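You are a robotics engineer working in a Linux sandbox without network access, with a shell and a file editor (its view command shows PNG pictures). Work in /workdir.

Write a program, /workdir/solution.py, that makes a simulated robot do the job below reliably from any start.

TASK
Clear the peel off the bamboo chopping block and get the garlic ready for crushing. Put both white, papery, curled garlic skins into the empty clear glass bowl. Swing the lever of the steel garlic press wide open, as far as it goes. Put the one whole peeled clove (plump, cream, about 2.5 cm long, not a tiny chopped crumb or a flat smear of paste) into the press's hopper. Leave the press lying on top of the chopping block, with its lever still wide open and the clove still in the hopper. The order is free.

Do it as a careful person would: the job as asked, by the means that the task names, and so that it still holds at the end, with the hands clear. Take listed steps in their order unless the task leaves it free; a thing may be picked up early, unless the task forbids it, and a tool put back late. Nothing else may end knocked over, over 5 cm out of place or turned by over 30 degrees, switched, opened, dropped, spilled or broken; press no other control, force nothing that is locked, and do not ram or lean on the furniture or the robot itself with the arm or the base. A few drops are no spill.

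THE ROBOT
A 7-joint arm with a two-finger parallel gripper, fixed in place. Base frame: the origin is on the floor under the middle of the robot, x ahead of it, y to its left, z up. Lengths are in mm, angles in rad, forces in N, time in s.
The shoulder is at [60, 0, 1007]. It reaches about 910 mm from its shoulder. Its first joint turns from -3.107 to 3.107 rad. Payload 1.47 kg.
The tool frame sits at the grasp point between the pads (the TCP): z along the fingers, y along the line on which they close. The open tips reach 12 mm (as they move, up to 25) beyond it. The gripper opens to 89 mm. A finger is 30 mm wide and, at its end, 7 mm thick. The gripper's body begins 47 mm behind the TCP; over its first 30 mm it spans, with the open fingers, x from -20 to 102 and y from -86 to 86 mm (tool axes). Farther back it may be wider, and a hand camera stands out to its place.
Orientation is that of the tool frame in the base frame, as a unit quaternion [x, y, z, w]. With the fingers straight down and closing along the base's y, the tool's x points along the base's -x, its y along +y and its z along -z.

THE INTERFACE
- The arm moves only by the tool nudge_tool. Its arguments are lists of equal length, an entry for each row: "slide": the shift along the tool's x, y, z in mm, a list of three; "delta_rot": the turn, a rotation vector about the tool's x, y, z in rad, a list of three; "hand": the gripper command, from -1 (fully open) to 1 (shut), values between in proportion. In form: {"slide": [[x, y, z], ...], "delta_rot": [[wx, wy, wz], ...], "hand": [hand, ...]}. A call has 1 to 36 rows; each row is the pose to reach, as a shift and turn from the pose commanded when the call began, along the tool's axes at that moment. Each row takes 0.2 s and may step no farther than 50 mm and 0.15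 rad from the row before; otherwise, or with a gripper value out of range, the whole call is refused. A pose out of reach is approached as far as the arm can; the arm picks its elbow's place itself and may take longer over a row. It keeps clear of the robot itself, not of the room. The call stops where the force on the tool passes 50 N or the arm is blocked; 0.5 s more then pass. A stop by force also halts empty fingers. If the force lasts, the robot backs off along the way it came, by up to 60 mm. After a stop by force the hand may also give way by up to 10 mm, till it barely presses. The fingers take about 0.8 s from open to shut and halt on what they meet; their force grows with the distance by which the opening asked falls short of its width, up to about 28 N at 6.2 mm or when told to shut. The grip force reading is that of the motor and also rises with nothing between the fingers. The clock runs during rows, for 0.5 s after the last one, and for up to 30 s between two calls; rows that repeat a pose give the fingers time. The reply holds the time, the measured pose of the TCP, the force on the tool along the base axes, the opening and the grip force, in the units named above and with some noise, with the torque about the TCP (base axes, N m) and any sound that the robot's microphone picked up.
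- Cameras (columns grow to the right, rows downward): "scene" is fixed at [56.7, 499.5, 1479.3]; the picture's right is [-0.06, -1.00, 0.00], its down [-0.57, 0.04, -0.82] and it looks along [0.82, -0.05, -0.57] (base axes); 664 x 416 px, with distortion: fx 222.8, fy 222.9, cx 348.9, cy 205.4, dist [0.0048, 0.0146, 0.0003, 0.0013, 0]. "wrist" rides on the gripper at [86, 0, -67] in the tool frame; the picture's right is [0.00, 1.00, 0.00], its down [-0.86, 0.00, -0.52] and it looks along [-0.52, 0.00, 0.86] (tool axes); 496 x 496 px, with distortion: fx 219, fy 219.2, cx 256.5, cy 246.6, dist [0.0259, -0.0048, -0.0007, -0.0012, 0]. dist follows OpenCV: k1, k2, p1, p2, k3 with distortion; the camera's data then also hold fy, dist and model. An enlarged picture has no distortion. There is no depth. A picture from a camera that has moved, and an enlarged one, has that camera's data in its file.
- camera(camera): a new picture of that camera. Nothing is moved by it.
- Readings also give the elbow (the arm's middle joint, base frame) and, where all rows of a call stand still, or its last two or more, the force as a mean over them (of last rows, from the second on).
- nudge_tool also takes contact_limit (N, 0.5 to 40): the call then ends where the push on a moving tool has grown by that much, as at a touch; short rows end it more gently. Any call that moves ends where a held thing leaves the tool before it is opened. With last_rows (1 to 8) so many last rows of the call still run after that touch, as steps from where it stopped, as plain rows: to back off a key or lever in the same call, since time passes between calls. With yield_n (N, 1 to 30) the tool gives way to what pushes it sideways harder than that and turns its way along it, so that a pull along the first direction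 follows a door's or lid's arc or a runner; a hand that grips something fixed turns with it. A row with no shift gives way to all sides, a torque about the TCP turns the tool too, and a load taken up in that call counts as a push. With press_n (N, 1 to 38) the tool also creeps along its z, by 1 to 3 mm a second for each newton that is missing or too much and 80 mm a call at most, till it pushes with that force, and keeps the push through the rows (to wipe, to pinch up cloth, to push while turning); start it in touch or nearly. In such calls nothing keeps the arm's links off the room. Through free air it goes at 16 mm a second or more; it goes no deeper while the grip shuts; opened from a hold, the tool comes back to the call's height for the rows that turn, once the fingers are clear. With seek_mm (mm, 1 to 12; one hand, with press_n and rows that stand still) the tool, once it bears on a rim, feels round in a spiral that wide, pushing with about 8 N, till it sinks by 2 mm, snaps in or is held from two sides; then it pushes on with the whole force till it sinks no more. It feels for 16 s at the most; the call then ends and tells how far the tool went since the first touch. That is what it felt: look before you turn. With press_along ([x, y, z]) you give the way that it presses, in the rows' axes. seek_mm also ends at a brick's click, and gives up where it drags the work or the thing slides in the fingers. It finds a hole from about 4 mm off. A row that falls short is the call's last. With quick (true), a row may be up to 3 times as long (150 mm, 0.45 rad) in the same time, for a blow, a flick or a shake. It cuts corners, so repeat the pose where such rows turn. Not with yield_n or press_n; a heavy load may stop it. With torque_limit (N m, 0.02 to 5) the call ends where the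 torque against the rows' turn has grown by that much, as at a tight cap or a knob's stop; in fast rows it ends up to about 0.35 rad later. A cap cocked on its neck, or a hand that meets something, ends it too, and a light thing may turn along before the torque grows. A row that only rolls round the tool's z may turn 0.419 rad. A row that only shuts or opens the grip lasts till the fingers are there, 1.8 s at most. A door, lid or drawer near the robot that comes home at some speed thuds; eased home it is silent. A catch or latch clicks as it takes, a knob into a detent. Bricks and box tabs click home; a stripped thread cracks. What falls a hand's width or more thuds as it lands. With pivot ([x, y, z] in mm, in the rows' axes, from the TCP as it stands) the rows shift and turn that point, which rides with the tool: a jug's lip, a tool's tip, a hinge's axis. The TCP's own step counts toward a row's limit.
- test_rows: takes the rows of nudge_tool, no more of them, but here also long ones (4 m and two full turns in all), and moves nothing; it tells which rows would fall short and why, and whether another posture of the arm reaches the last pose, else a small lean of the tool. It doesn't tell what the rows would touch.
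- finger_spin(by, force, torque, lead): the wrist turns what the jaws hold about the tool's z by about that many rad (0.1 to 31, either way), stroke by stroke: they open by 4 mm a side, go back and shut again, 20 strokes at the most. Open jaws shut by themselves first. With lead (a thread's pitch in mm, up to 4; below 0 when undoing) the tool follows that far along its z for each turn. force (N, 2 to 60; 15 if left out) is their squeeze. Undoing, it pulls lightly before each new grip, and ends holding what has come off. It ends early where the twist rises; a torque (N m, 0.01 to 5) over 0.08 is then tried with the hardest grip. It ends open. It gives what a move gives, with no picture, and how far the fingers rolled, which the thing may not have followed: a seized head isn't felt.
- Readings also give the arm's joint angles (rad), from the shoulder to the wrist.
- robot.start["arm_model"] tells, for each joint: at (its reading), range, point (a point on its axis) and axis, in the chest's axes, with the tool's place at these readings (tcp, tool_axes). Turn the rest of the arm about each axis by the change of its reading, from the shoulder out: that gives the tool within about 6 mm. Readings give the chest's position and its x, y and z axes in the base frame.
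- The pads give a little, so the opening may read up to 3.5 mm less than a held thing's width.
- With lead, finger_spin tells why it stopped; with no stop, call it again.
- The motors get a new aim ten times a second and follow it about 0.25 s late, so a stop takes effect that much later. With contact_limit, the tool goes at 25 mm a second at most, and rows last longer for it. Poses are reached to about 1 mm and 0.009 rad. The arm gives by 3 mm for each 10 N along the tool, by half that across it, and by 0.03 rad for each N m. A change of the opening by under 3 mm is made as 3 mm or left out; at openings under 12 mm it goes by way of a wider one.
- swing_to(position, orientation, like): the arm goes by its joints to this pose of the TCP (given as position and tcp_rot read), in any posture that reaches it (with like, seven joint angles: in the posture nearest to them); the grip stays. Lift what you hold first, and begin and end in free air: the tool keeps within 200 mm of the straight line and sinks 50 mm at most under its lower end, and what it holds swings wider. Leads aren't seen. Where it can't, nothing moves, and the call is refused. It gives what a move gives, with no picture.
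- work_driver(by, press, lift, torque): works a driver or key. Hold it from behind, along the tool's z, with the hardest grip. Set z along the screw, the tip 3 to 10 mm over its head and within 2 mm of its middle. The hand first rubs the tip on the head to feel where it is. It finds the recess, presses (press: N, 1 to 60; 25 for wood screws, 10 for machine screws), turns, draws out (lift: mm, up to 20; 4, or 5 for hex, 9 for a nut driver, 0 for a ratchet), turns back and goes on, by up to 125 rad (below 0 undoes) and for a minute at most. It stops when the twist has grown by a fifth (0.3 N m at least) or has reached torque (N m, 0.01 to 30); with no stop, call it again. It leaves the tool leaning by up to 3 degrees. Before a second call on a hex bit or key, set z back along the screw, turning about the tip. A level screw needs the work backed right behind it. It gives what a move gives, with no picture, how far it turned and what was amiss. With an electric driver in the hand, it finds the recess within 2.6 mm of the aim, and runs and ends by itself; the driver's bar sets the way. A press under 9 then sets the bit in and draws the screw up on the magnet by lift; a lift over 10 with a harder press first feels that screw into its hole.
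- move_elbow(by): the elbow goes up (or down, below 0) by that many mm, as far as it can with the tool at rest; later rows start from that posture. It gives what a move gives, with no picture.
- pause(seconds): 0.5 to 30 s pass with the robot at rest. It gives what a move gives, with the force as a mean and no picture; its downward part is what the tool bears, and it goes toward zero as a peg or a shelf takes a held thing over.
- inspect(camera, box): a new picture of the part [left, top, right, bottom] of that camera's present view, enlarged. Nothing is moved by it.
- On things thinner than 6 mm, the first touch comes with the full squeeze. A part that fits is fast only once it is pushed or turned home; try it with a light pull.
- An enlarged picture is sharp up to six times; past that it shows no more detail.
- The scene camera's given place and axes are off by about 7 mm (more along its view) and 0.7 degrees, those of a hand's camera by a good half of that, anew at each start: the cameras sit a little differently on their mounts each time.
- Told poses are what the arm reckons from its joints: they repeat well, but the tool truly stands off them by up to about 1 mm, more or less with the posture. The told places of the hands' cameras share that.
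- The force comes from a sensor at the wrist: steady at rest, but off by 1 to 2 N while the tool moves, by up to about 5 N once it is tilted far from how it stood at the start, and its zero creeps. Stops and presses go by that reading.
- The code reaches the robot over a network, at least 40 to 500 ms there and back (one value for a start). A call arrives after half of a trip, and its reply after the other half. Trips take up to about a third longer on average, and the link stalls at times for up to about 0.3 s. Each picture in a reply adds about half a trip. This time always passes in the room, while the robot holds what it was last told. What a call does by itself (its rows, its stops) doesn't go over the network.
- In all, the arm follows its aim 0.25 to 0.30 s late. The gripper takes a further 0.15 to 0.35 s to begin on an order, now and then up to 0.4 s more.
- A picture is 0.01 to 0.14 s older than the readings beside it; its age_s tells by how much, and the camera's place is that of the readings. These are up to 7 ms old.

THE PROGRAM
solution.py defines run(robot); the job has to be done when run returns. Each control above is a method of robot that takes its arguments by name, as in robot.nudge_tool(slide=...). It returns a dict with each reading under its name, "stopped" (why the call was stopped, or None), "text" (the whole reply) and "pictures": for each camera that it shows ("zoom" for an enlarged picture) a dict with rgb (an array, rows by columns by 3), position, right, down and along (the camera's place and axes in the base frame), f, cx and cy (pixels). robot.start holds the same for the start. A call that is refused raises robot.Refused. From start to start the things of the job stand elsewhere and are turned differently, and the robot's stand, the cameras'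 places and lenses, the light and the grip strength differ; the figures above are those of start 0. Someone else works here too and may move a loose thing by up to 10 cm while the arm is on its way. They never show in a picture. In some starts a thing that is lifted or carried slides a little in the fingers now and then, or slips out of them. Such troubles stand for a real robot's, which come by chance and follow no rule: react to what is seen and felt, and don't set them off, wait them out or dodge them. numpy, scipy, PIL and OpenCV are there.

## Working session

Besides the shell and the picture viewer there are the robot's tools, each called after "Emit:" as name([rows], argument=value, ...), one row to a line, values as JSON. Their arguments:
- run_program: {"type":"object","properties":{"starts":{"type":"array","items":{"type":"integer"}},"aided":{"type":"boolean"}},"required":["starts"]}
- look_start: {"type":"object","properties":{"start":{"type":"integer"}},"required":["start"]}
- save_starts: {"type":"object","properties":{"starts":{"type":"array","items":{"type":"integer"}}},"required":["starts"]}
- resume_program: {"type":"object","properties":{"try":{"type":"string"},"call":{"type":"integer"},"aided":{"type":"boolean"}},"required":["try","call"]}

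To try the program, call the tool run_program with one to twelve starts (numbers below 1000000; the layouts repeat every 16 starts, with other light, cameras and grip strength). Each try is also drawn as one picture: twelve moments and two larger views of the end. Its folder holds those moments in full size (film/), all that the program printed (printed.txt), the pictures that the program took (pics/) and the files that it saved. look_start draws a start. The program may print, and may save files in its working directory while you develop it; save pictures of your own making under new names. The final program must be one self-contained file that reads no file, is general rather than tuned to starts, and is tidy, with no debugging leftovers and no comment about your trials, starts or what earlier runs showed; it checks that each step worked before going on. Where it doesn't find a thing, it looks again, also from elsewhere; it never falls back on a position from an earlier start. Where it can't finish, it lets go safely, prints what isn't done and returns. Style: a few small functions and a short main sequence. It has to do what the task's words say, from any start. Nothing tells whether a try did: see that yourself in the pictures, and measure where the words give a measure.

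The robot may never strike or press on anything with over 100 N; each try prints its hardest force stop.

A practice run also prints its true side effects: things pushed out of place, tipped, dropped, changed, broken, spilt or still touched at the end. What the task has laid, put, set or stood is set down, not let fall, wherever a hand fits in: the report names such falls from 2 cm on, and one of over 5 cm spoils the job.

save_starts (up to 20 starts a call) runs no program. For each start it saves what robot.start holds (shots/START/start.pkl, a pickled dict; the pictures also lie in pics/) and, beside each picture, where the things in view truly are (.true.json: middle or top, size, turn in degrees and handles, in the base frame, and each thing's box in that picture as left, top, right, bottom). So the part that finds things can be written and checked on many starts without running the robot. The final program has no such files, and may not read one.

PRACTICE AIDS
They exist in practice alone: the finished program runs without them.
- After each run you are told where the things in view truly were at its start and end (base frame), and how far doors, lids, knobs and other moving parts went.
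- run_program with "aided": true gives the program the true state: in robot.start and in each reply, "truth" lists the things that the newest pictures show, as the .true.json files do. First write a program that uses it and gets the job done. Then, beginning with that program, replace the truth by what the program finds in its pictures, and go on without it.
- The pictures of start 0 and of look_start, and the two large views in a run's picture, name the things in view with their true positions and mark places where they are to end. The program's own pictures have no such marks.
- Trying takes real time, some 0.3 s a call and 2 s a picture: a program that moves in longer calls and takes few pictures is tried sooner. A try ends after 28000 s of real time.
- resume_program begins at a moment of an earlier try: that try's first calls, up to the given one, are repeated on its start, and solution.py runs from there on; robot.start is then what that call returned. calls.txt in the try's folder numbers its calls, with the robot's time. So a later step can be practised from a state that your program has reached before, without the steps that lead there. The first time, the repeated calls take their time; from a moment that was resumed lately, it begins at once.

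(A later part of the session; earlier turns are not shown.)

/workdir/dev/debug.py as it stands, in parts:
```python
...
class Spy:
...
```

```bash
        lay_in_bowl(kitchen)
    return False


# ---------------------------------------------------------------- the press

def lever_grip(places, angle):
    """The finger tips and the way of the fingers that hold the lever at an angle."""
    ahead = heading(places[..., 3])
    tips = placed(HINGE, places) + LEVER_GRIP * (np.cos(angle + 0.035) * ahead + np.sin(angle + 0.035) * UP)
    return tips, np.sin(angle - LEVER_SLANT) * ahead - np.cos(angle - LEVER_SLANT) * UP


def margins(kitchen, places, clove):
    """By how much each need of the work on the press is met at these places."""
    arm = kitchen.arm
    hinge, end, overhang, behind, beyond = (placed([s, 0, 0], places) for s in (0, PRESS_LENGTH, -140, -200, 300))
    crosswise = np.abs(wrap(places[..., 3] - arm.bearing(places) - np.pi / 2, np.pi))
    return np.array([kitchen.inside_block(hinge) - 40, kitchen.inside_block(end) - 40,
                     off_line(clove.place, hinge, end) - 55, off_line(clove.place, hinge, overhang) - 110,
                     off_line(kitchen.bowl, behind, beyond) - BOWL_RADIUS - 40, 150 * (np.pi / 4 - crosswise),
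                     arm.spare_reach(*lever_grip(places, 0)) - 8, arm.spare_reach(*lever_grip(places, WIDE_OPEN)) - 8])


def best_place(kitchen, clove):
    spots = placed(grid(np.zeros(3), BLOCK_HALF - 35, 10).reshape(-1, 3), kitchen.block)
    places = np.concatenate([np.c_[spots, np.full(len(spots), turn)] for turn in np.arange(0, 2 * np.pi, 0.087)])
    end = placed([PRESS_LENGTH, 0, 0], places)
    scraps = [off_line(bit.place, places, end) - bit.size[0] / 2 - 22 for bit in kitchen.bits if bit.score > 3]
    crowding = np.exp(-margins(kitchen, places, clove) / 12).sum(0) + np.exp(-np.min(scraps, 0) / 12)
    return places[crowding.argmin()]


def move_press(kitchen, goal):
    """Carries the press by its hopper; an open one is held from the side away from its lever."""
    arm, press = kitchen.arm, kitchen.press
    turn, model = wrap(goal[3] - press[3]), OPEN_PRESS if kitchen.lever else SHUT_PRESS
    halfway = (press + goal) / 2
    yaw = arm.easy_yaw(halfway, press[3] + np.pi + turn / 2, 2 * np.pi if kitchen.lever else np.pi) - turn / 2
    arm.travel(pose_at(placed(PRESS_GRIP, press) + 70 * UP, yaw), 50)
    press = kitchen.still_there(model, press, 0.35)
    expect(press is not None, "the press is no longer where it was")
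    grip, target = placed(PRESS_GRIP, press), placed(PRESS_GRIP, goal)
    arm.follow([pose_at(grip + 45 * UP, yaw)], step=15)
    expect(arm.follow([pose_at(grip, yaw)], step=10, contact_limit=5), "the fingers landed on the press")
    arm.set_jaws(0)
    expect(30 < arm.state["opening"] < 38, "the hopper is not between the fingers")
    height = max(kitchen.bowl[2] + BOWL_HEIGHT + 12, goal[2] + 25) + PRESS_GRIP[2]
    arm.carry(np.r_[grip[:2], height], step=15)
    arm.carry(np.r_[target[:2], height], yaw + turn, turn=0.08)
    arm.lower(target, 10, touch=4)
    kitchen.press = goal
    arm.release()


def swing_lever(kitchen):
    arm, angle = kitchen.arm, kitchen.lever
    yaw = arm.easy_yaw(kitchen.press, kitchen.press[3])
    tips, along = lever_grip(kitchen.press, angle)
    arm.travel(pose_at(tips + 35 * Rotation.from_rotvec(angle * heading(yaw - np.pi / 2)).apply(UP), yaw, angle - LEVER_SLANT), 45)
    press = kitchen.still_there(OPEN_PRESS if angle else SHUT_PRESS, kitchen.press, 0.3)
    expect(press is not None, "the press is no longer where it was")
    press = kitchen.press
    arc = [pose_at(lever_grip(press, a)[0], yaw, a - LEVER_SLANT) for a in np.linspace(angle, WIDE_OPEN + 0.017, 29)]
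    expect(arm.follow(arc[:1], step=8, contact_limit=5), "the fingers landed on the lever")
    arm.set_jaws(0)
    if 15 < arm.state["opening"] < 25:
        arm.follow(arc[1:])
    arm.set_jaws(45)
    arm.shift(-75 * arm.axes[:, 2])


def load_clove(kitchen, clove):
    """Brings the clove in from the handle's side, away from the raised lever, and lets it go on the hopper's rim."""
    arm = kitchen.arm
    take(kitchen, clove, arm.easy_yaw(kitchen.press, kitchen.press[3] + np.pi), 2)
    height = kitchen.block[2] + HOPPER[2] + 10
    arm.carry(np.r_[arm.pose[:2], height], step=10)
    along, across, _ = relative(arm.pose[:3], kitchen.press)
    arm.carry(placed([max(along, 45), across, HOPPER[2] + 10], kitchen.press), step=15)
    for _ in range(3):
        yaw = arm.easy_yaw(kitchen.press, kitchen.press[3] + np.pi)
        arm.carry(placed([45, np.copysign(50, across), HOPPER[2] + 10], kitchen.press), yaw, step=15)
        press = kitchen.still_there(OPEN_PRESS, kitchen.press, 0.35)
        if press is not None:
            arm.carry(placed(HOPPER + (8, 0, 10), press), step=10, contact_limit=4)
            arm.carry(placed(HOPPER + 8 * UP, press), step=10, contact_limit=4)
            arm.lower(placed(HOPPER, press), 6)
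            arm.shift(1.5 * UP)
            arm.release()
            kitchen.mishaps.append(arm.pose[:3])
            return arm.shift(15 * heading(press[3]) + 40 * UP, step=15)
        kitchen.find_press()
        arm.travel(pose_at(placed([45, np.copysign(50, across), HOPPER[2] + 10], kitchen.press), yaw))
    raise Setback("the press does not stay in sight")


def press_on_block(kitchen):
    ends = [[-5, 0, 0], [PRESS_LENGTH, 0, 0]]
    return kitchen.press is not None and kitchen.inside_block(placed(ends, kitchen.press)).min() > 10


def lever_open(kitchen):
    return kitchen.lever is not None and kitchen.lever > WIDE_OPEN - 0.1


def ready_press(kitchen):
    """Takes one more step with the press; tells whether it lay open and loaded on the block already."""
    kitchen.find_press()
    if press_on_block(kitchen) and lever_open(kitchen) and kitchen.loaded:
        return True
    cloves = kitchen.search("clove")
    expect(cloves, "the clove was not found")
    goal = best_place(kitchen, cloves[0])
    wanted, met = (margins(kitchen, place, cloves[0]).min() for place in (goal, kitchen.press))
    if not press_on_block(kitchen):
        move_press(kitchen, goal)
    elif lever_open(kitchen) and best_grip(kitchen, cloves[0], kitchen.press[3] + np.pi)[1] > 0:
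        load_clove(kitchen, cloves[0])
    elif lever_open(kitchen) or met < min(wanted, 0) - 15:
        move_press(kitchen, goal)
    else:
        swing_lever(kitchen)
    return False


# ---------------------------------------------------------------- the job

def achieve(kitchen, step, tries):
    for _ in range(tries):
        try:
            if step(kitchen):
                return
        except (Setback, kitchen.arm.robot.Refused) as setback:
            print(f"Setback: {setback}.")
            kitchen.mishaps.append(kitchen.arm.pose[:3])
            kitchen.arm.let_go()


def report(kitchen):
    goals = {"both skins in the bowl": kitchen.skins_in_bowl == 2, "the press on the block": press_on_block(kitchen),
             "the lever wide open": lever_open(kitchen), "the clove in the hopper": kitchen.loaded}
    missing = [goal for goal, met in goals.items() if not met]
    print("Not done: " + ", ".join(missing) + "." if missing else "Done: " + ", ".join(goals) + ".")


def run(robot):
    arm = Arm(robot)
    try:
        kitchen = Kitchen(arm)
        kitchen.scan_block()
    except (Setback, robot.Refused) as setback:
        print(f"Nothing is done: {setback}.")
        return arm.let_go()
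    achieve(kitchen, clear_skins, 12)
    achieve(kitchen, ready_press, 12)
    report(kitchen)
E
sed -i 's/np.abs(bit.place - spot\[:3\].tolist().__add__(\[0\]))\[:2\].max() < half - 20/np.abs(bit.place[:2] - spot[:2]).max() < half - 20/' dev/main.py
cat > dev/debug.py <<'E'


# ======== development wrapper (not part of the final program) ========
import pickle, sys, traceback, contextlib, time
SHOTS=[]; LAST={}
_run=run
class Spy:
    def __init__(s,r): s.r=r; s.start=r.start; s.Refused=r.Refused; s.truth=r.start.get('truth',[]); s.t=0
    def __getattr__(s,n):
        def call(**k):
            r=getattr(s.r,n)(**k)
            if n in('camera','inspect'):
                s.pic=list(r['pictures'].values())[0]; s.truth=r.get('truth',[])
                for nm in ('glass scraps bowl','garlic press','peeled garlic clove','garlic skin'):
                    c=sorted(tuple(t['centre']) for t in s.truth if t['name']==nm)
                    for p in c:
                        if nm in LAST and min(np.linalg.norm(np.subtract(p,q)) for q in LAST[nm])>5: print(f'      ~{nm} now {p}',[(t['yaw'],t['tilt']) for t in s.truth if t['name']==nm and tuple(t['centre'])==p])
                    if c: LAST[nm]=(c+LAST.get(nm,[]))[:2] if nm=='garlic skin' and len(c)<2 else c
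            else:
                s.t=r.get('time_s',s.t)
                if r['stopped'] and 'as much as' not in r['stopped']: print('      STOP',r['stopped'][11:60],np.round(r['position']),r['opening'],r['gripper_force'])
            s.n=getattr(s,'n',0)+1
            return r
        return call
def _wrap(owner,name,after):
    f=getattr(owner,name) if owner else globals()[name]
    def g(*a,**k):
        r=f(*a,**k)
        try: after(r,*a,**k)
        except Exception: traceback.print_exc(file=sys.stdout)
        return r
    setattr(owner,name,g) if owner else globals().__setitem__(name,g)
def _enter(name):
    f=globals()[name]
    def g(*a,**k):
        print(f'[{SPY.t:.0f}s #{getattr(SPY,"n",0)}] {name}',*[np.round(x,2) for x in a[1:2] if isinstance(x,np.ndarray)]); return f(*a,**k)
    globals()[name]=g
def _T(n): return [t for t in SPY.truth if t['name']==n]
def _view(v,arm,point=None,half=None):
    names=[f.name for f in traceback.extract_stack()[:-2] if f.name not in('g','look_down','look_for_bits')]
    SHOTS.append(dict(tag=names[-1],stack=names[-3:],pic=SPY.pic,truth=SPY.truth,point=point,half=half,mount=arm.mount,t=SPY.t,kitchen={k:x for k,x in getattr(KIT,'__dict__',{}).items() if k in('block','counter','wood','bowl','press','lever')},state={k:x for k,x in arm.state.items() if k not in('truth','pictures')}))
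def _perr(p):
    l,t=_T('garlic press lever'),_T('garlic press')
    if not(l and t): return ''
    tp=np.r_[l[0]['pivot'][:2],p[2],np.radians(t[0]['yaw'])]
    return f"err {relative(placed(HOPPER,p),tp)[:2].__sub__([25,0]).round(1)} {np.degrees(wrap(p[3]-tp[3])):.1f}deg true lever {l[0]['now']} tilt {t[0]['tilt']}"
def _berr(p): return ' '.join(str((p[:2]-t['centre'][:2]).round(1)) for t in _T('glass scraps bowl'))
def _settle(r,views,model,place): FITS.append(r)
FITS=[]; KIT=None
def _block(r,k):
    global KIT; KIT=k
    print('block',k.block.round(2),'score',round(FITS[-1].score,2),'mount',k.arm.mount.round(3),[t['top'] for s in SHOTS for t in s['truth'] if t['name']=='chopping block top'][:1])
def _note(r,k,view,spot,half):
    for b in k.bits:
        if b.kind!='scrap' and not hasattr(b,'told'):
            b.told=1; ts=[t for t in SPY.truth if 'centre' in t and 'garlic' in t['name'] and 'press' not in t['name']]
            t=min(ts,key=lambda t:apart(b.place,np.array(t['centre']))) if ts else None
            print('   bit',b.kind,b.place[:3].round(),b.looks.round(2),f'sc {b.score:.1f} mf {b.misfit:.1f}',*([t['name'][-5:],(b.place[:2]-t['centre'][:2]).round(1),round(np.degrees(wrap(b.place[3]-np.radians(t.get('yaw',0)),np.pi)))] if t else []))
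_wrap(Arm,'view',_view); _wrap(None,'settle',_settle); _wrap(Kitchen,'find_block',_block); _wrap(Kitchen,'note_bits',_note)
_wrap(Kitchen,'find_bowl',lambda r,k:print('   bowl',k.bowl[:3].round(),round(FITS[-1].score,2),_berr(k.bowl)))
_wrap(Kitchen,'count_skins_in_bowl',lambda r,k:print('   in bowl',k.skins_in_bowl,'true',sum(apart(np.array(t['centre']),k.bowl)<60 for t in _T('garlic skin'))))
_wrap(Kitchen,'read_press',lambda r,k,v,f:print('   press',k.press.round(2),np.sort([x.score for x in FITS[-12:]])[::-1][:3].round(2),'lever',round(np.degrees(k.lever)),'loaded',k.loaded,_perr(k.press)))
_wrap(Kitchen,'still_there',lambda r,k,m,p,*a:print('   there?',r is not None,round(FITS[-1].score,2),(FITS[-1].place-p).round(2),_berr(FITS[-1].place) if m is BOWL else _perr(FITS[-1].place)))
_wrap(Arm,'lower',lambda r,a,*x,**k:print('   lower',round(r,1),a.pose[:3].round(1),'lean',round(np.degrees(np.hypot(*a.pose[4:])),1),'q7',a.state['joint angles'][6],'open',a.state['opening'],a.state['gripper_force']))
_wrap(Arm,'pinch',lambda r,a:print('   pinch',round(a.jaws,1),a.state['opening'],a.state['gripper_force'],'z',a.pose[2].round(1)))
for n in('take','drag_closer','lay_in_bowl','move_press','swing_lever','load_clove'): _enter(n)
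def run(robot):
    global SPY; SPY=Spy(robot); np.set_printoptions(suppress=True,linewidth=200)
    with open('log.txt','w') as f, contextlib.redirect_stdout(f):
        try: _run(SPY)
        except Exception: traceback.print_exc(file=f)
        print(f'end {SPY.t:.0f}s, {len(SHOTS)} pictures')
    pickle.dump(SHOTS,open('shots.pkl','wb'))
    print(''.join(l for l in open('log.txt') if l.startswith(('Setback','Done','Not','end','Trace'))))
E
cat > build.sh <<'E'
#!/bin/sh
cd /workdir; cat dev/main.py dev/debug.py $1 > solution.py; python3 -c "exec(open('solution.py').read())"
E
chmod +x build.sh; ./build.sh; wc dev/main.py
```

```text
  889  5031 43289 dev/main.py
```

Emit:
run_program(starts=[3,0], aided=true)

```text
start 3: the program ran to its end; ended at 7 s after 1 calls; force stops 0; side effects: garlic press lever was not taken as far as it goes; picture: runs/015_start3/film.png
truly, at the start (base frame, mm): garlic skin middle [674.0, 280.0, 929.0], turned 65.0 degrees; glass scraps bowl middle [627.0, -132.0, 913.0], turned 85.0 degrees; garlic skin middle [560.0, 233.0, 931.0], turned -16.0 degrees; garlic press lever middle [441.0, -182.0, 916.0], turned to -0.0 degrees (shut 0.0, open 140.0); peeled garlic clove middle [517.0, 224.0, 930.0], turned -90.0 degrees; garlic press hopper top [498.0, -186.0, 885.0], turned 176.0 degrees; garlic press middle [435.0, -182.0, 901.0], turned 176.0 degrees; chopping block top top [518.0, 224.0, 923.0], turned -90.0 degrees; kitchen paper sheet middle [490.0, -430.0, 880.0], its own corners [[379.0, -326.0, 880.0], [391.0, -545.0, 880.0], [601.0, -534.0, 880.0], [589.0, -315.0, 880.0]], 100% lying open
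truly, at the end (base frame, mm): garlic skin middle [674.0, 280.0, 929.0], turned 65.0 degrees; glass scraps bowl middle [627.0, -132.0, 913.0], turned 85.0 degrees; garlic skin middle [560.0, 233.0, 931.0], turned -16.0 degrees; garlic press lever middle [441.0, -182.0, 916.0], turned to -0.0 degrees (shut 0.0, open 140.0); peeled garlic clove middle [517.0, 224.0, 930.0], turned -90.0 degrees; garlic press hopper top [498.0, -186.0, 885.0], turned 176.0 degrees; garlic press middle [435.0, -182.0, 901.0], turned 176.0 degrees; chopping block top top [518.0, 224.0, 923.0], turned -90.0 degrees; kitchen paper sheet middle [490.0, -430.0, 880.0], its own corners [[379.0, -326.0, 880.0], [391.0, -545.0, 880.0], [601.0, -534.0, 880.0], [589.0, -315.0, 880.0]], 100% lying open
truly, parts that move: garlic press lever turns from 0 (shut) to 140 (open) degrees: -0 at the start, -0 to -0 on the way, -0 at the end
Traceback (most recent call last):
end 7s, 0 pictures

start 0: the program ran to its end; ended at 7 s after 1 calls; force stops 0; side effects: garlic press lever was not taken as far as it goes; picture: runs/015_start0/film.png
truly, at the start (base frame, mm): garlic skin middle [738.0, 218.0, 929.0], turned 116.0 degrees; glass scraps bowl middle [709.0, -84.0, 913.0], turned -90.0 degrees; garlic skin middle [574.0, 294.0, 931.0], turned 179.0 degrees; garlic press lever middle [563.0, -265.0, 916.0], turned to -0.0 degrees (shut 0.0, open 140.0); peeled garlic clove middle [617.0, 274.0, 930.0], turned -90.0 degrees; garlic press hopper top [613.0, -237.0, 884.0], turned -151.0 degrees; garlic press middle [558.0, -268.0, 901.0], turned -151.0 degrees; chopping block top top [617.0, 274.0, 923.0], turned -90.0 degrees; garlic paste middle [472.0, 213.0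, 925.0]; garlic paste middle [489.0, 252.0, 925.0]
truly, at the end (base frame, mm): garlic skin middle [738.0, 218.0, 929.0], turned 116.0 degrees; glass scraps bowl middle [709.0, -84.0, 913.0], turned -90.0 degrees; garlic skin middle [574.0, 294.0, 931.0], turned 179.0 degrees; garlic press lever middle [563.0, -265.0, 916.0], turned to -0.0 degrees (shut 0.0, open 140.0); peeled garlic clove middle [617.0, 274.0, 930.0], turned -90.0 degrees; garlic press hopper top [613.0, -237.0, 884.0], turned -151.0 degrees; garlic press middle [558.0, -268.0, 901.0], turned -151.0 degrees; chopping block top top [617.0, 274.0, 923.0], turned -90.0 degrees; kitchen paper sheet middle [590.0, -380.0, 880.0], its own corners [[479.0, -276.0, 880.0], [491.0, -495.0, 880.0], [701.0, -484.0, 880.0], [689.0, -265.0, 880.0]], 100% lying open
truly, parts that move: garlic press lever turns from 0 (shut) to 140 (open) degrees: -0 at the start, -0 to -0 on the way, -0 at the end
Traceback (most recent call last):
end 7s, 0 pictures
```

```bash
cd /workdir; cat runs/015_start3/log.txt
```

```text
Traceback (most recent call last):
  File "solution.py", line 959, in run
    try: _run(SPY)
         ~~~~^^^^^
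  File "solution.py", line 882, in run
    kitchen = Kitchen(arm)
  File "solution.py", line 511, in __init__
    self.views = arm.survey(shift)
                 ~~~~~~~~~~^^^^^^^
  File "solution.py", line 496, in survey
    self.put_camera(self.shoulder + offset + shift, yaw, pitch, FULL_OPEN)
    ~~~~~~~~~~~~~~~^^^^^^^^^^^^^^^^^^^^^^^^^^^^^^^^^^^^^^^^^^^^^^^^^^^^^^^
  File "solution.py", line 485, in put_camera
    self.travel(pose_at(position - tool_axes(pose_at(position, yaw, pitch)) @ CAMERA_FROM_TIPS, yaw, pitch), jaws)
    ~~~~~~~~~~~^^^^^^^^^^^^^^^^^^^^^^^^^^^^^^^^^^^^^^^^^^^^^^^^^^^^^^^^^^^^^^^^^^^^^^^^^^^^^^^^^^^^^^^^^^^^^^^^^^^
  File "solution.py", line 433, in travel
    expect(self.follow([above, pose]), "the hand did not get where it was going")
           ~~~~~~~~~~~^^^^^^^^^^^^^^^
  File "solution.py", line 417, in follow
    self.nudge([(row[:3] - TIP_LENGTH * tool_axes(row)[:, 2] - tcp) @ axes for row in rows],
    ~~~~~~~~~~^^^^^^^^^^^^^^^^^^^^^^^^^^^^^^^^^^^^^^^^^^^^^^^^^^^^^^^^^^^^^^^^^^^^^^^^^^^^^^
  File "solution.py", line 401, in nudge
    self.state = self.robot.nudge_tool(slide=np.array(slides).tolist(), delta_rot=np.array(turns).tolist(),
                 ~~~~~~~~~~~~~~~~~~~~~^^^^^^^^^^^^^^^^^^^^^^^^^^^^^^^^^^^^^^^^^^^^^^^^^^^^^^^^^^^^^^^^^^^^^
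  File "solution.py", line 911, in call
    s.n=getattr(s,'n',0)+1
        ~~~~~~~~~~~~~~~~^~
TypeError: unsupported operand type(s) for +: 'function' and 'int'
end 7s, 0 pictures
```

```bash
cd /workdir; sed -i "s/s.t=0$/s.t=0; s.n=0/; s/s.n=getattr(s,'n',0)+1/s.n+=1/" dev/debug.py; ./build.sh
```

```text
(no output)
```

Emit:
run_program(starts=[3], aided=true)

```text
start 3: the program ran to its end; ended at 126 s after 70 calls; force stops 0; side effects: garlic press lever was not taken as far as it goes; picture: runs/016_start3/film.png
truly, at the start (base frame, mm): garlic skin middle [674.0, 280.0, 929.0], turned 65.0 degrees; glass scraps bowl middle [627.0, -132.0, 913.0], turned 85.0 degrees; garlic skin middle [560.0, 233.0, 931.0], turned -16.0 degrees; garlic press lever middle [441.0, -182.0, 916.0], turned to -0.0 degrees (shut 0.0, open 140.0); peeled garlic clove middle [517.0, 224.0, 930.0], turned -90.0 degrees; garlic press hopper top [498.0, -186.0, 885.0], turned 176.0 degrees; garlic press middle [435.0, -182.0, 901.0], turned 176.0 degrees; chopping block top top [518.0, 224.0, 923.0], turned -90.0 degrees; kitchen paper sheet middle [490.0, -430.0, 880.0], its own corners [[379.0, -326.0, 880.0], [391.0, -545.0, 880.0], [601.0, -534.0, 880.0], [589.0, -315.0, 880.0]], 100% lying open
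truly, at the end (base frame, mm): garlic skin middle [649.0, -135.0, 892.0], turned 8.0 degrees; glass scraps bowl middle [627.0, -132.0, 913.0], turned 85.0 degrees; garlic skin middle [612.0, -128.0, 893.0], turned -4.0 degrees; garlic press lever middle [441.0, -182.0, 916.0], turned to -0.0 degrees (shut 0.0, open 140.0); peeled garlic clove middle [517.0, 224.0, 930.0], turned -90.0 degrees; garlic press hopper top [498.0, -186.0, 885.0], turned 176.0 degrees; garlic press middle [435.0, -182.0, 901.0], turned 176.0 degrees; chopping block top top [518.0, 224.0, 923.0], turned -90.0 degrees; crumb of garlic middle [402.0, 118.0, 925.0], turned -90.0 degrees; crumb of garlic middle [378.0, 143.0, 925.0], turned -90.0 degrees; garlic paste middle [372.0, 163.0, 925.0]; garlic paste middle [389.0, 202.0, 925.0]; kitchen paper sheet middle [490.0, -430.0, 880.0], its own corners [[379.0, -326.0, 880.0], [391.0, -545.0, 880.0], [601.0, -534.0, 880.0], [589.0, -315.0, 880.0]], 100% lying open; garlic paste middle [360.0, 231.0, 924.0]
truly, parts that move: garlic press lever turns from 0 (shut) to 140 (open) degrees: -0 at the start, -0 to -0 on the way, -0 at the end
Traceback (most recent call last):
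end 126s, 21 pictures
```

```bash
cd /workdir; cat runs/016_start3/log.txt | cut -c1-200 | head -120
```

```text
block [517.   224.5  923.29   0.  ] score 0.49 mount [-0.418 -0.166  0.55   0.007 -0.005 -0.002] [[518.0, 224.0, 923.0]]
   bit clove [517. 226. 923.] [27.05 19.87 -0.05  0.03] sc 11.1 mf 1.1 clove [-0.4  1.8] -6
   bit clove [359. 225. 923.] [32.06 16.9  -0.12 -0.01] sc 7.4 mf 9.0 paste [-1.  -6.2] 24
   bit skin [562. 232. 923.] [32.18 17.22 -0.21 -0.1 ] sc 17.0 mf 1.5  skin [ 1.8 -1.2] -11
   bit clove [518. 223. 923.] [23.24 19.43 -0.05  0.03] sc 13.1 mf 1.7 clove [ 1.2 -0.7] 2
   bit skin [562. 235. 923.] [33.75 15.63 -0.21 -0.1 ] sc 16.3 mf 1.8  skin [1.6 1.6] -4
   bit skin [671. 282. 923.] [30.02 19.24 -0.24 -0.14] sc 15.8 mf 1.0  skin [-2.6  1.6] -9
   bit clove [363. 235. 923.] [26.09 20.9  -0.13 -0.01] sc 9.4 mf 6.7 paste [3.2 4.2] 39
   bowl [ 627. -131.  880.] 0.85 [-0.2  1.2]
   in bowl 0 true 0
[40s #19] take
   bit skin [672. 281. 923.] [29.08 18.84 -0.24 -0.14] sc 17.5 mf 1.3  skin [-1.5  0.6] -12
   bit skin [675. 282. 923.] [31.75 18.16 -0.25 -0.14] sc 15.4 mf 1.1  skin [0.6 1.9] -17
   lower -0.7 [675.2 280.9 922.6] lean 0.3 q7 -0.241 open 33.6 0.0
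   pinch 16.7 20.1 10.4 z 923.2
[60s #32] lay_in_bowl
      ~garlic skin now (638.0, -134.0, 960.0) [(4.0, 1)]
   there? True 0.75 [ 0.5  -0.25  0.   -0.14] [0.2 1. ]
   lower -0.1 [ 639.8 -134.5  885.2] lean 0.4 q7 0.133 open 20.1 10.6
      ~garlic skin now (638.0, -135.0, 891.0) [(5.0, 0)]
   bowl [ 627. -131.  880.] 0.86 [0.  1.2]
   in bowl 1 true 1
[79s #43] take
   bit skin [561. 233. 923.] [32.18 15.19 -0.21 -0.1 ] sc 19.3 mf 2.6  skin [1.  0.2] -8
   bit clove [518. 226. 923.] [26.14 18.44 -0.05  0.03] sc 16.7 mf 0.8 clove [0.7 1.7] 2
   bit skin [562. 232. 923.] [37.1  15.04 -0.19 -0.08] sc 20.8 mf 5.8  skin [ 2.4 -0.7] -6
   lower -0.7 [562.7 232.6 922.6] lean 0.1 q7 1.054 open 32.1 0.0
   pinch 13.6 15.3 5.8 z 922.9
[102s #57] lay_in_bowl
      ~garlic skin now (610.0, -128.0, 964.0) [(-6.0, 0)]
   there? True 0.75 [ 0.   -0.5   0.   -0.03] [0.  0.8]
   lower 0.1 [ 615.  -129.1  885.4] lean 0.1 q7 0.225 open 15.3 6.5
      ~garlic skin now (612.0, -128.0, 893.0) [(-4.0, 0)]
      ~garlic skin now (649.0, -135.0, 892.0) [(8.0, 13)]
   bowl [ 627. -130.  880.] 0.85 [0.  1.5]
   in bowl 2 true 2
   press [ 522.37 -185.29  880.29    3.08] [0.48 0.36 0.29] lever 0 loaded False err [ 0.8 -2.6] 0.2deg true lever -0.0 tilt 0
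Traceback (most recent call last):
  File "solution.py", line 959, in run
    try: _run(SPY)
         ~~~~^^^^^
  File "solution.py", line 888, in run
    achieve(kitchen, ready_press, 12)
    ~~~~~~~^^^^^^^^^^^^^^^^^^^^^^^^^^
  File "solution.py", line 864, in achieve
    if step(kitchen):
       ~~~~^^^^^^^^^
  File "solution.py", line 846, in ready_press
    goal = best_place(kitchen, cloves[0])
  File "solution.py", line 761, in best_place
    scraps = [off_line(bit.place, places, end) - bit.size[0] / 2 - 22 for bit in kitchen.bits if bit.score > 3]
              ~~~~~~~~^^^^^^^^^^^^^^^^^^^^^^^^
  File "solution.py", line 58, in off_line
    start, way = start[..., :2], (end - start)[..., :2]
                                  ~~~~^~~~~~~
ValueError: operands could not be broadcast together with shapes (82563,3) (82563,4) 
end 126s, 21 pictures
```

```bash
cd /workdir; python3 - <<'E'
s=open('dev/main.py').read()
s=s.replace("start, way = start[..., :2], (end - start)[..., :2]","start, way = start[..., :2], end[..., :2] - start[..., :2]")
open('dev/main.py','w').write(s)
E
./build.sh
```

```text
(no output)
```

Emit:
resume_program(try="016_start3", call=69, aided=true)

```text
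start 3: the program ran to its end; ended at 126 s after 0 calls; force stops 0; side effects: garlic press lever was not taken as far as it goes; picture: runs/017_start3/film.png
truly, at the start (base frame, mm): garlic skin middle [674.0, 280.0, 929.0], turned 65.0 degrees; glass scraps bowl middle [627.0, -132.0, 913.0], turned 85.0 degrees; garlic skin middle [560.0, 233.0, 931.0], turned -16.0 degrees; garlic press lever middle [441.0, -182.0, 916.0], turned to -0.0 degrees (shut 0.0, open 140.0); peeled garlic clove middle [517.0, 224.0, 930.0], turned -90.0 degrees; garlic press hopper top [498.0, -186.0, 885.0], turned 176.0 degrees; garlic press middle [435.0, -182.0, 901.0], turned 176.0 degrees; chopping block top top [518.0, 224.0, 923.0], turned -90.0 degrees; kitchen paper sheet middle [490.0, -430.0, 880.0], its own corners [[379.0, -326.0, 880.0], [391.0, -545.0, 880.0], [601.0, -534.0, 880.0], [589.0, -315.0, 880.0]], 100% lying open
truly, at the end (base frame, mm): garlic skin middle [649.0, -135.0, 892.0], turned 8.0 degrees; glass scraps bowl middle [627.0, -132.0, 913.0], turned 85.0 degrees; garlic skin middle [612.0, -128.0, 893.0], turned -4.0 degrees; garlic press lever middle [441.0, -182.0, 916.0], turned to -0.0 degrees (shut 0.0, open 140.0); peeled garlic clove middle [517.0, 224.0, 930.0], turned -90.0 degrees; garlic press hopper top [498.0, -186.0, 885.0], turned 176.0 degrees; garlic press middle [435.0, -182.0, 901.0], turned 176.0 degrees; chopping block top top [518.0, 224.0, 923.0], turned -90.0 degrees; crumb of garlic middle [402.0, 118.0, 925.0], turned -90.0 degrees; crumb of garlic middle [378.0, 143.0, 925.0], turned -90.0 degrees; garlic paste middle [372.0, 163.0, 925.0]; garlic paste middle [389.0, 202.0, 925.0]; kitchen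 paper sheet middle [490.0, -430.0, 880.0], its own corners [[379.0, -326.0, 880.0], [391.0, -545.0, 880.0], [601.0, -534.0, 880.0], [589.0, -315.0, 880.0]], 100% lying open; garlic paste middle [360.0, 231.0, 924.0]
truly, parts that move: garlic press lever turns from 0 (shut) to 140 (open) degrees: -0 at the start, -0 to -0 on the way, -0 at the end
Traceback (most recent call last):
end 0s, 0 pictures
```

```bash
cd /workdir; cat runs/017*/log.txt | cut -c1-200 | head -120
```

```text
Traceback (most recent call last):
  File "solution.py", line 959, in run
    try: _run(SPY)
         ~~~~^^^^^
  File "solution.py", line 880, in run
    arm = Arm(robot)
  File "solution.py", line 357, in __init__
    self.finder = View(robot.start["pictures"]["wrist"], self.tcp, self.axes, self.jaws, self.mount)
                       ~~~~~~~~~~~~~~~~~~~~~~~^^^^^^^^^
KeyError: 'wrist'
end 0s, 0 pictures
```

```bash
cd /workdir; python3 - <<'E'
s=open('dev/debug.py').read()
s=s.replace("    global SPY; SPY=Spy(robot);","""    global SPY; SPY=Spy(robot)
    if 'wrist' not in robot.start.get('pictures',{}): SPY.start=dict(robot.start if 'position' in robot.start else robot.pause(seconds=0.5),pictures=robot.camera(camera='wrist')['pictures'],arm_model={'point':[[60.,0,0]]})
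   """)
open('dev/debug.py','w').write(s)
E
./build.sh
```

```text
(no output)
```

Emit:
run_program(starts=[19,16,24], aided=true)

```text
start 19: the program ran to its end; ended at 413 s after 190 calls; force stops 0; side effects: none; picture: runs/018_start19/film.png
truly, at the start (base frame, mm): garlic skin middle [674.0, 280.0, 929.0], turned 65.0 degrees; glass scraps bowl middle [627.0, -132.0, 913.0], turned 85.0 degrees; garlic skin middle [560.0, 233.0, 931.0], turned -16.0 degrees; garlic press lever middle [441.0, -182.0, 916.0], turned to -0.0 degrees (shut 0.0, open 140.0); peeled garlic clove middle [517.0, 224.0, 930.0], turned -90.0 degrees; garlic press hopper top [498.0, -186.0, 885.0], turned 176.0 degrees; garlic press middle [435.0, -182.0, 901.0], turned 176.0 degrees; chopping block top top [518.0, 224.0, 923.0], turned -90.0 degrees; crumb of garlic middle [378.0, 143.0, 925.0], turned -90.0 degrees; garlic paste middle [372.0, 163.0, 925.0]
truly, at the end (base frame, mm): glass scraps bowl middle [627.0, -132.0, 913.0], turned 85.0 degrees; garlic skin middle [646.0, -137.0, 893.0], turned -25.0 degrees; garlic press lever middle [416.0, 428.0, 1012.0], turned to 140.0 degrees (shut 0.0, open 140.0); peeled garlic clove middle [517.0, 224.0, 930.0], turned -90.0 degrees; garlic press hopper top [476.0, 364.0, 927.0], turned -47.0 degrees; garlic press middle [520.0, 318.0, 944.0], turned -47.0 degrees; chopping block top top [518.0, 224.0, 923.0], turned -90.0 degrees; crumb of garlic middle [416.0, 283.0, 927.0], turned -90.0 degrees; crumb of garlic middle [404.0, 264.0, 925.0], turned -90.0 degrees; crumb of garlic middle [416.0, 248.0, 926.0], turned -90.0 degrees; garlic paste middle [360.0, 231.0, 924.0]; garlic paste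 middle [389.0, 202.0, 925.0]; bamboo chopping block middle [518.0, 224.0, 901.0], turned -90.0 degrees; garlic paste middle [372.0, 163.0, 925.0]
truly, parts that move: garlic press lever turns from 0 (shut) to 140 (open) degrees: -0 at the start, -0 to 140 on the way, 140 at the end; top utensil unit drawer slides from 0 (shut) to 475 (open) mm: 0 at the start, 0 to 0 on the way, 0 at the end; hob power key slides from 0 (shut) to 2 (open) mm: -0 at the start, -0 to -0 on the way, -0 at the end; minus key slides from 0 (shut) to 2 (open) mm: -0 at the start, -0 to -0 on the way, -0 at the end
Setback: the skin is no longer where it was.
Setback: what was carried slipped out.
Setback: the press is no longer where it was.
Setback: the press is no longer where it was.
Setback: the press is no longer where it was.
Setback: the press is no longer where it was.
Setback: the press is no longer where it was.
Setback: the press is no longer where it was.
Setback: the press is no longer where it was.
Setback: the press is no longer where it was.
Setback: the press is no longer where it was.
Setback: the press is no longer where it was.
Not done: the lever wide open, the clove in the hopper.
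end 412s, 63 pictures

start 16: the program ran to its end; ended at 451 s after 192 calls; force stops 0; side effects: none; picture: runs/018_start16/film.png
truly, at the start (base frame, mm): garlic skin middle [738.0, 218.0, 929.0], turned 116.0 degrees; glass scraps bowl middle [709.0, -84.0, 913.0], turned -90.0 degrees; garlic skin middle [574.0, 294.0, 931.0], turned 179.0 degrees; garlic press lever middle [563.0, -265.0, 916.0], turned to -0.0 degrees (shut 0.0, open 140.0); peeled garlic clove middle [618.0, 274.0, 930.0], turned -90.0 degrees; garlic press hopper top [613.0, -237.0, 884.0], turned -151.0 degrees; garlic press middle [558.0, -268.0, 901.0], turned -151.0 degrees; chopping block top top [618.0, 274.0, 923.0], turned -90.0 degrees
truly, at the end (base frame, mm): glass scraps bowl middle [709.0, -84.0, 913.0], turned -90.0 degrees; garlic press lever middle [575.0, 42.0, 1012.0], turned to 140.0 degrees (shut 0.0, open 140.0); peeled garlic clove middle [617.0, 274.0, 930.0], turned -90.0 degrees; garlic press hopper top [567.0, 130.0, 927.0], turned 95.0 degrees; garlic press middle [562.0, 193.0, 944.0], turned 95.0 degrees; chopping block top top [618.0, 274.0, 923.0], turned -90.0 degrees; crumb of garlic middle [502.0, 168.0, 925.0], turned -90.0 degrees; crumb of garlic middle [478.0, 193.0, 925.0], turned -90.0 degrees; garlic paste middle [472.0, 213.0, 925.0]; garlic paste middle [489.0, 251.0, 925.0]; silicone spatula middle [845.0, -170.0, 886.0], turned 91.0 degrees; bamboo chopping block middle [618.0, 274.0, 901.0], turned -90.0 degrees; garlic paste middle [460.0, 281.0, 924.0]; crumb of garlic middle [516.0, 298.0, 926.0], turned -90.0 degrees; crumb of garlic middle [504.0, 314.0, 925.0], turned -90.0 degrees; crumb of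 garlic middle [516.0, 333.0, 927.0], turned -90.0 degrees
truly, parts that move: garlic press lever turns from 0 (shut) to 140 (open) degrees: -0 at the start, -0 to 140 on the way, 140 at the end; hob power key slides from 0 (shut) to 2 (open) mm: -0 at the start, -0 to -0 on the way, -0 at the end; minus key slides from 0 (shut) to 2 (open) mm: -0 at the start, -0 to -0 on the way, -0 at the end; plus key slides from 0 (shut) to 2 (open) mm: -0 at the start, -0 to -0 on the way, -0 at the end; top utensil unit drawer slides from 0 (shut) to 475 (open) mm: 0 at the start, 0 to 0 on the way, 0 at the end; dial turns from 0 (shut) to 355 (open) degrees: 0 at the start, 0 to 0 on the way, 0 at the end; second utensil unit drawer slides from 0 (shut) to 475 (open) mm: 0 at the start, 0 to 0 on the way, 0 at the end
Setback: the hand could not rise.
Setback: the hand could not rise.
Setback: the hand could not rise.
Setback: the press is no longer where it was.
Setback: the press is no longer where it was.
Setback: the press is no longer where it was.
Setback: the press is no longer where it was.
Setback: the press is no longer where it was.
Setback: the press is no longer where it was.
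Setback: the press is no longer where it was.
Not done: the lever wide open, the clove in the hopper.
end 450s, 55 pictures

start 24: the program ran to its end; ended at 67 s after 36 calls; force stops 0; side effects: chopping block is still touched; garlic press lever was not taken as far as it goes; picture: runs/018_start24/film.png
truly, at the start (base frame, mm): garlic skin middle [742.0, 164.0, 929.0], turned 16.0 degrees; glass scraps bowl middle [770.0, -50.0, 913.0], turned -90.0 degrees; garlic skin middle [754.0, 128.0, 931.0], turned 110.0 degrees; garlic press lever middle [600.0, -207.0, 916.0], turned to -0.0 degrees (shut 0.0, open 140.0); peeled garlic clove middle [668.0, 274.0, 930.0], turned -90.0 degrees; garlic press hopper top [600.0, -149.0, 885.0], turned -90.0 degrees; garlic press middle [600.0, -212.0, 901.0], turned -90.0 degrees; chopping block top top [668.0, 274.0, 923.0], turned -90.0 degrees; garlic paste middle [510.0, 281.0, 924.0]; garlic paste middle [522.0, 213.0, 925.0]; garlic paste middle [539.0, 251.0, 925.0]; crumb of garlic middle [565.0, 333.0, 927.0], turned -90.0 degrees
truly, at the end (base frame, mm): garlic skin middle [740.0, 165.0, 929.0], turned 3.0 degrees; glass scraps bowl middle [770.0, -50.0, 913.0], turned -90.0 degrees; garlic skin middle [754.0, 128.0, 931.0], turned 110.0 degrees; garlic press lever middle [600.0, -207.0, 916.0], turned to -0.0 degrees (shut 0.0, open 140.0); garlic press hopper top [600.0, -149.0, 885.0], turned -90.0 degrees; garlic press middle [600.0, -212.0, 901.0], turned -90.0 degrees; chopping block top top [668.0, 274.0, 923.0], turned -90.0 degrees; bamboo chopping block middle [668.0, 274.0, 901.0], turned -90.0 degrees; crumb of garlic middle [528.0, 193.0, 925.0], turned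 -90.0 degrees; garlic paste middle [539.0, 251.0, 925.0]; garlic paste middle [522.0, 213.0, 925.0]; saucer middle [945.0, 265.0, 890.0], turned -90.0 degrees; egg middle [1054.0, 145.0, 904.0], turned -102.0 degrees; egg middle [1054.0, 91.0, 904.0], turned -100.0 degrees; silicone spatula middle [895.0, -170.0, 886.0], turned 91.0 degrees; egg dish middle [1085.0, 110.0, 894.0], turned -90.0 degrees
truly, parts that move: garlic press lever turns from 0 (shut) to 140 (open) degrees: -0 at the start, -0 to -0 on the way, -0 at the end
Setback: there is no room for the fingers around the skin.
Traceback (most recent call last):
end 67s, 16 pictures
```

```bash
cd /workdir; for r in runs/018*; do echo == $r; grep -v -E "^   bit|~garlic skin" $r/log.txt | cut -c1-200 | head -70; done
```

```text
== runs/018_start16
block [618.   273.25 923.62   0.  ] score 0.57 mount [ 1.297 -0.317  0.92  -0.007 -0.006 -0.005] [[618.0, 274.0, 923.0]]
   bowl [710. -84. 881.] 0.87 [ 0.8 -0.2]
   in bowl 0 true 0
[46s #19] take
   lower 0.7 [736.7 218.4 924.3] lean 4.5 q7 -1.271 open 32.9 0.4
   pinch 13.6 16.1 7.5 z 926.9
[72s #33] drag_closer
      STOP row 4: the held thing left the tool; the commande [727. 214. 955.] 13.1 2.0
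   bowl [710. -85. 881.] 0.87 [ 0.8 -0.8]
   in bowl 0 true 0
[84s #41] take
   lower 0.1 [728.8 216.4 923.7] lean 2.6 q7 -1.326 open 32.9 0.1
   pinch 16.7 20.5 10.3 z 923.9
[110s #54] drag_closer
   bowl [710. -84. 881.] 0.87 [ 0.8 -0.5]
   in bowl 0 true 0
[124s #62] take
   lower -1.0 [706.6 207.9 922.6] lean 0.1 q7 1.592 open 34.5 0.0
   pinch 16.7 20.5 11.5 z 923.2
[149s #75] lay_in_bowl
   there? True 0.75 [-1.75 -1.25  0.    0.  ] [-1.  -1.8]
   lower -0.4 [721.4 -86.9 885.2] lean 0.2 q7 0.173 open 20.5 10.4
   bowl [710. -84. 881.] 0.87 [ 0.5 -0.5]
   in bowl 1 true 1
[169s #86] take
   lower -0.7 [573.5 293.4 922.9] lean 0.3 q7 0.927 open 32.4 0.0
   pinch 13.6 15.6 16.6 z 923.4
[195s #100] lay_in_bowl
   there? True 0.7 [-0.75 -1.5   0.    0.  ] [-0.2 -2. ]
   lower -0.1 [695.9 -84.1 885.5] lean 0.3 q7 0.276 open 15.2 4.3
   bowl [710. -84. 881.] 0.87 [1.2 0. ]
   in bowl 2 true 2
   press [ 635.82 -224.39  880.62    3.65] [0.59 0.35 0.28] lever 0 loaded False err [-1.  -0.1] 0.0deg true lever -0.0 tilt 0
[222s #113] move_press [568.15 103.21 923.62   1.65]
   there? True 0.4 [-4.   -1.25  0.    0.01] err [ 3.1 -0.8] 0.3deg true lever -0.0 tilt 0
   lower 0.8 [565.5 133.8 930.4] lean 0.3 q7 1.89 open 34.0 27.8
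      ~garlic press now (561.0, 189.0, 944.0) [(95.0, 0)]
   press [568.79 102.79 923.62   1.65] [0.55 0.44 0.41] lever 0 loaded False err [ 0.7 -1. ] -0.3deg true lever -0.0 tilt 0
[260s #126] swing_lever
   there? True 0.5 [1.25 0.75 0.   0.02] err [ 1.4 -1.9] 0.6deg true lever -0.0 tilt 0
Setback: the hand could not rise.
Setback: the hand could not rise.
Setback: the hand could not rise.
   press [568.41 105.37 923.62   1.65] [0.64 0.61 0.4 ] lever 132 loaded False err [0.4 0.4] -0.3deg true lever 140.0 tilt 0
[306s #146] swing_lever
   there? False 0.16 [-1.    3.75  0.    0.06] err [4.2 2.5] 2.9deg true lever 140.0 tilt 0
Setback: the press is no longer where it was.
   press [568.35 105.2  923.62   1.65] [0.64 0.61 0.4 ] lever 130 loaded False err [0.3 0.5] -0.3deg true lever 140.0 tilt 0
[327s #153] swing_lever
   there? False 0.19 [-0.75  2.25  0.    0.05] err [2.5 2.3] 2.6deg true lever 140.0 tilt 0
Setback: the press is no longer where it was.
   press [568.29 105.29 923.62   1.65] [0.64 0.61 0.41] lever 130 loaded False err [0.3 0.5] -0.3deg true lever 140.0 tilt 0
[349s #160] swing_lever
   there? False 0.23 [-0.75  2.    0.    0.06] err [2.4 2.6] 3.0deg true lever 140.0 tilt 0
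Setback: the press is no longer where it was.
   press [568.48 105.37 923.62   1.65] [0.64 0.61 0.41] lever 130 loaded False err [0.4 0.3] -0.3deg true lever 140.0 tilt 0
[370s #167] swing_lever
   there? False 0.23 [-0.75  1.25  0.    0.06] err [1.7 2.4] 3.0deg true lever 140.0 tilt 0
Setback: the press is no longer where it was.
   press [568.42 105.21 923.62   1.65] [0.64 0.61 0.41] lever 130 loaded False err [0.3 0.4] -0.3deg true lever 140.0 tilt 0
[392s #174] swing_lever
   there? False 0.2 [3.75 3.25 0.   0.06] err [ 3.1 -2.2] 2.9deg true lever 140.0 tilt 0
Setback: the press is no longer where it was.
   press [568.36 105.29 923.62   1.65] [0.64 0.61 0.4 ] lever 130 loaded False err [0.3 0.4] -0.5deg true lever 140.0 tilt 0
[413s #181] swing_lever
   there? False 0.21 [-0.75  2.75  0.    0.06] err [3.1 2.3] 2.8deg true lever 140.0 tilt 0
Setback: the press is no longer where it was.
   press [568.66 105.38 923.62   1.65] [0.64 0.61 0.4 ] lever 132 loaded False err [0.4 0.2] -0.2deg true lever 140.0 tilt 0
[434s #188] swing_lever
   there? False 0.13 [3.25 9.75 0.   0.06] err [ 9.8 -2.4] 3.1deg true lever 140.0 tilt 0
== runs/018_start19
block [518.5  222.75 923.6   -0.  ] score 0.48 mount [ 2.209 -1.034 -7.231 -0.004 -0.     0.005] [[518.0, 224.0, 923.0]]
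   bowl [ 626. -133.  881.] 0.87 [-0.5 -0.8]
   in bowl 0 true 0
[41s #19] take
Setback: the skin is no longer where it was.
   bowl [ 626. -133.  881.] 0.87 [-0.8 -0.8]
   in bowl 0 true 0
[54s #28] take
   lower -1.1 [562.  231.8 922.5] lean 0.0 q7 1.056 open 33.2 0.1
   pinch 16.7 15.5 5.6 z 923.2
[74s #41] lay_in_bowl
Setback: what was carried slipped out.
   bowl [ 626. -133.  881.] 0.86 [-0.8 -0.8]
   in bowl 0 true 0
[85s #49] take
   lower -1.1 [561.9 228.1 922.5] lean 0.4 q7 0.696 open 33.2 0.4
   pinch 13.6 15.2 5.3 z 923.1
[104s #63] lay_in_bowl
   there? True 0.75 [ 0.75  0.25  0.   -0.07] [ 0.  -0.5]
   lower -0.7 [ 639.8 -136.1  884.9] lean 0.3 q7 0.19 open 15.2 4.6
   bowl [ 626. -132.  881.] 0.86 [-0.5 -0.5]
   in bowl 1 true 1
[121s #74] take
   lower -1.0 [674.7 280.5 922.6] lean 0.1 q7 -0.159 open 32.8 0.1
   pinch 19.8 20.5 10.0 z 922.8
[140s #86] lay_in_bowl
   there? True 0.75 [0.5  0.   0.   0.03] [ 0.  -0.5]
   lower -0.5 [ 614.2 -128.8  885.1] lean 0.4 q7 0.239 open 20.5 10.2
   bowl [ 626. -133.  881.] 0.87 [-0.5 -0.8]
   in bowl 2 true 2
   press [ 521.88 -187.87  880.6     3.07] [0.53 0.39 0.26] lever 0 loaded False err [ 1.1 -0. ] 0.0deg true lever -0.0 tilt 0
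[165s #99] move_press [458.89 382.9  923.6    5.48]
   there? True 0.62 [ 0.    0.    0.   -0.01] err [ 1.1 -0.2] -0.3deg true lever -0.0 tilt 0
   lower 0.3 [480.8 360.2 929.9] lean 0.2 q7 -1.543 open 34.0 25.5
      ~garlic press now (520.0, 320.0, 944.0) [(-46.0, 0)]
   press [459.15 382.2  923.6    5.48] [0.66 0.58 0.48] lever 0 loaded False err [ 0.7 -0.6] -0.3deg true lever -0.0 tilt 0
[198s #112] swing_lever
   there? True 0.58 [ 2.5   1.    0.   -0.01] err [1.7 1.6] -1.1deg true lever -0.0 tilt 0
   press [458.22 380.08 923.6    5.48] [0.71 0.51 0.45] lever 132 loaded False err [ 0.9 -1.6] 0.7deg true lever 140.0 tilt 0
[228s #123] swing_lever
   there? False 0.14 [ 8.25 -2.75  0.   -0.06] err [8.5 1. ] -3.0deg true lever 140.0 tilt 0
Setback: the press is no longer where it was.
   press [458.01 380.43 923.6    5.48] [0.72 0.5  0.46] lever 132 loaded False err [ 0.5 -1.5] 0.7deg true lever 140.0 tilt 0
[247s #130] swing_lever
   there? False 0.16 [4.25 0.75 0.   0.07] err [2.7 3.8] 4.5deg true lever 140.0 tilt 0
Setback: the press is no longer where it was.
   press [458.05 380.53 923.6    5.48] [0.72 0.5  0.46] lever 132 loaded False err [ 0.4 -1.4] 0.7deg true lever 140.0 tilt 0
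[266s #137] swing_lever
   there? False 0.15 [ 5.5  -0.75  0.    0.07] err [4.7 3.8] 4.5deg true lever 140.0 tilt 0
Setback: the press is no longer where it was.
   press [458.09 380.12 923.6    5.48] [0.72 0.5  0.45] lever 132 loaded False err [ 0.8 -1.6] 0.8deg true lever 140.0 tilt 0
[285s #144] swing_lever
   there? False 0.14 [3.   1.75 0.   0.05] err [1.5 3. ] 3.7deg true lever 140.0 tilt 0
Setback: the press is no longer where it was.
   press [458.46 380.04 923.6    5.48] [0.72 0.49 0.46] lever 132 loaded False err [ 1.1 -1.4] 0.8deg true lever 140.0 tilt 0
[304s #151] swing_lever
   there? False 0.16 [ 2.   -2.25  0.   -0.07] err [ 4.  -3.1] -3.0deg true lever 140.0 tilt 0
Setback: the press is no longer where it was.
   press [458.32 380.21 923.6    5.48] [0.71 0.5  0.46] lever 132 loaded False err [ 0.8 -1.4] 0.8deg true lever 140.0 tilt 0
[323s #158] swing_lever
   there? False 0.15 [4.   0.   0.   0.06] err [3.5 3.2] 4.5deg true lever 140.0 tilt 0
Setback: the press is no longer where it was.
   press [458.19 380.14 923.6    5.48] [0.71 0.49 0.45] lever 132 loaded False err [ 0.8 -1.5] 0.8deg true lever 140.0 tilt 0
[342s #165] swing_lever
   there? False 0.18 [ 5.25 -0.25  0.    0.07] err [4.5 3.9] 4.8deg true lever 140.0 tilt 0
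Setback: the press is no longer where it was.
   press [458.06 380.31 923.6    5.48] [0.72 0.5  0.46] lever 132 loaded False err [ 0.6 -1.5] 0.8deg true lever 140.0 tilt 0
[361s #172] swing_lever
   there? False 0.19 [4.25 0.25 0.   0.06] err [3.2 3.3] 4.4deg true lever 140.0 tilt 0
Setback: the press is no longer where it was.
== runs/018_start24
block [667.   273.25 924.04  -0.  ] score 0.58 mount [-1.084 -2.229  1.66  -0.008 -0.006  0.007] [[668.0, 274.0, 923.0]]
   bowl [770. -50. 881.] 0.86 [0.5 0. ]
   in bowl 0 true 0
[41s #19] take
Setback: there is no room for the fingers around the skin.
   bowl [770. -50. 881.] 0.85 [ 0.5 -0.2]
   in bowl 0 true 0
[56s #28] take
   lower -0.7 [736.  162.6 923.3] lean 1.2 q7 0.799 open 33.1 0.3
Traceback (most recent call last):
  File "solution.py", line 961, in run
    try: _run(SPY)
         ~~~~^^^^^
  File "solution.py", line 887, in run
    achieve(kitchen, clear_skins, 12)
    ~~~~~~~^^^^^^^^^^^^^^^^^^^^^^^^^^
  File "solution.py", line 864, in achieve
    if step(kitchen):
       ~~~~^^^^^^^^^
  File "solution.py", line 729, in clear_skins
    take(kitchen, skin, arm.easy_yaw(skin.place), -2)
    ~~~~^^^^^^^^^^^^^^^^^^^^^^^^^^^^^^^^^^^^^^^^^^^^^
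  File "solution.py", line 925, in g
    print(f'[{SPY.t:.0f}s #{getattr(SPY,"n",0)}] {name}',*[np.round(x,2) for x in a[1:2] if isinstance(x,np.ndarray)]); return f(*a,**k)
                                                                                                                               ~^^^^^^^^
  File "solution.py", line 686, in take
    kitchen.bits.remove(bit)
    ~~~~~~~~~~~~~~~~~~~^^^^^
ValueError: The truth value of an array with more than one element is ambiguous. Use a.any() or a.all()
end 67s, 16 pictures
```

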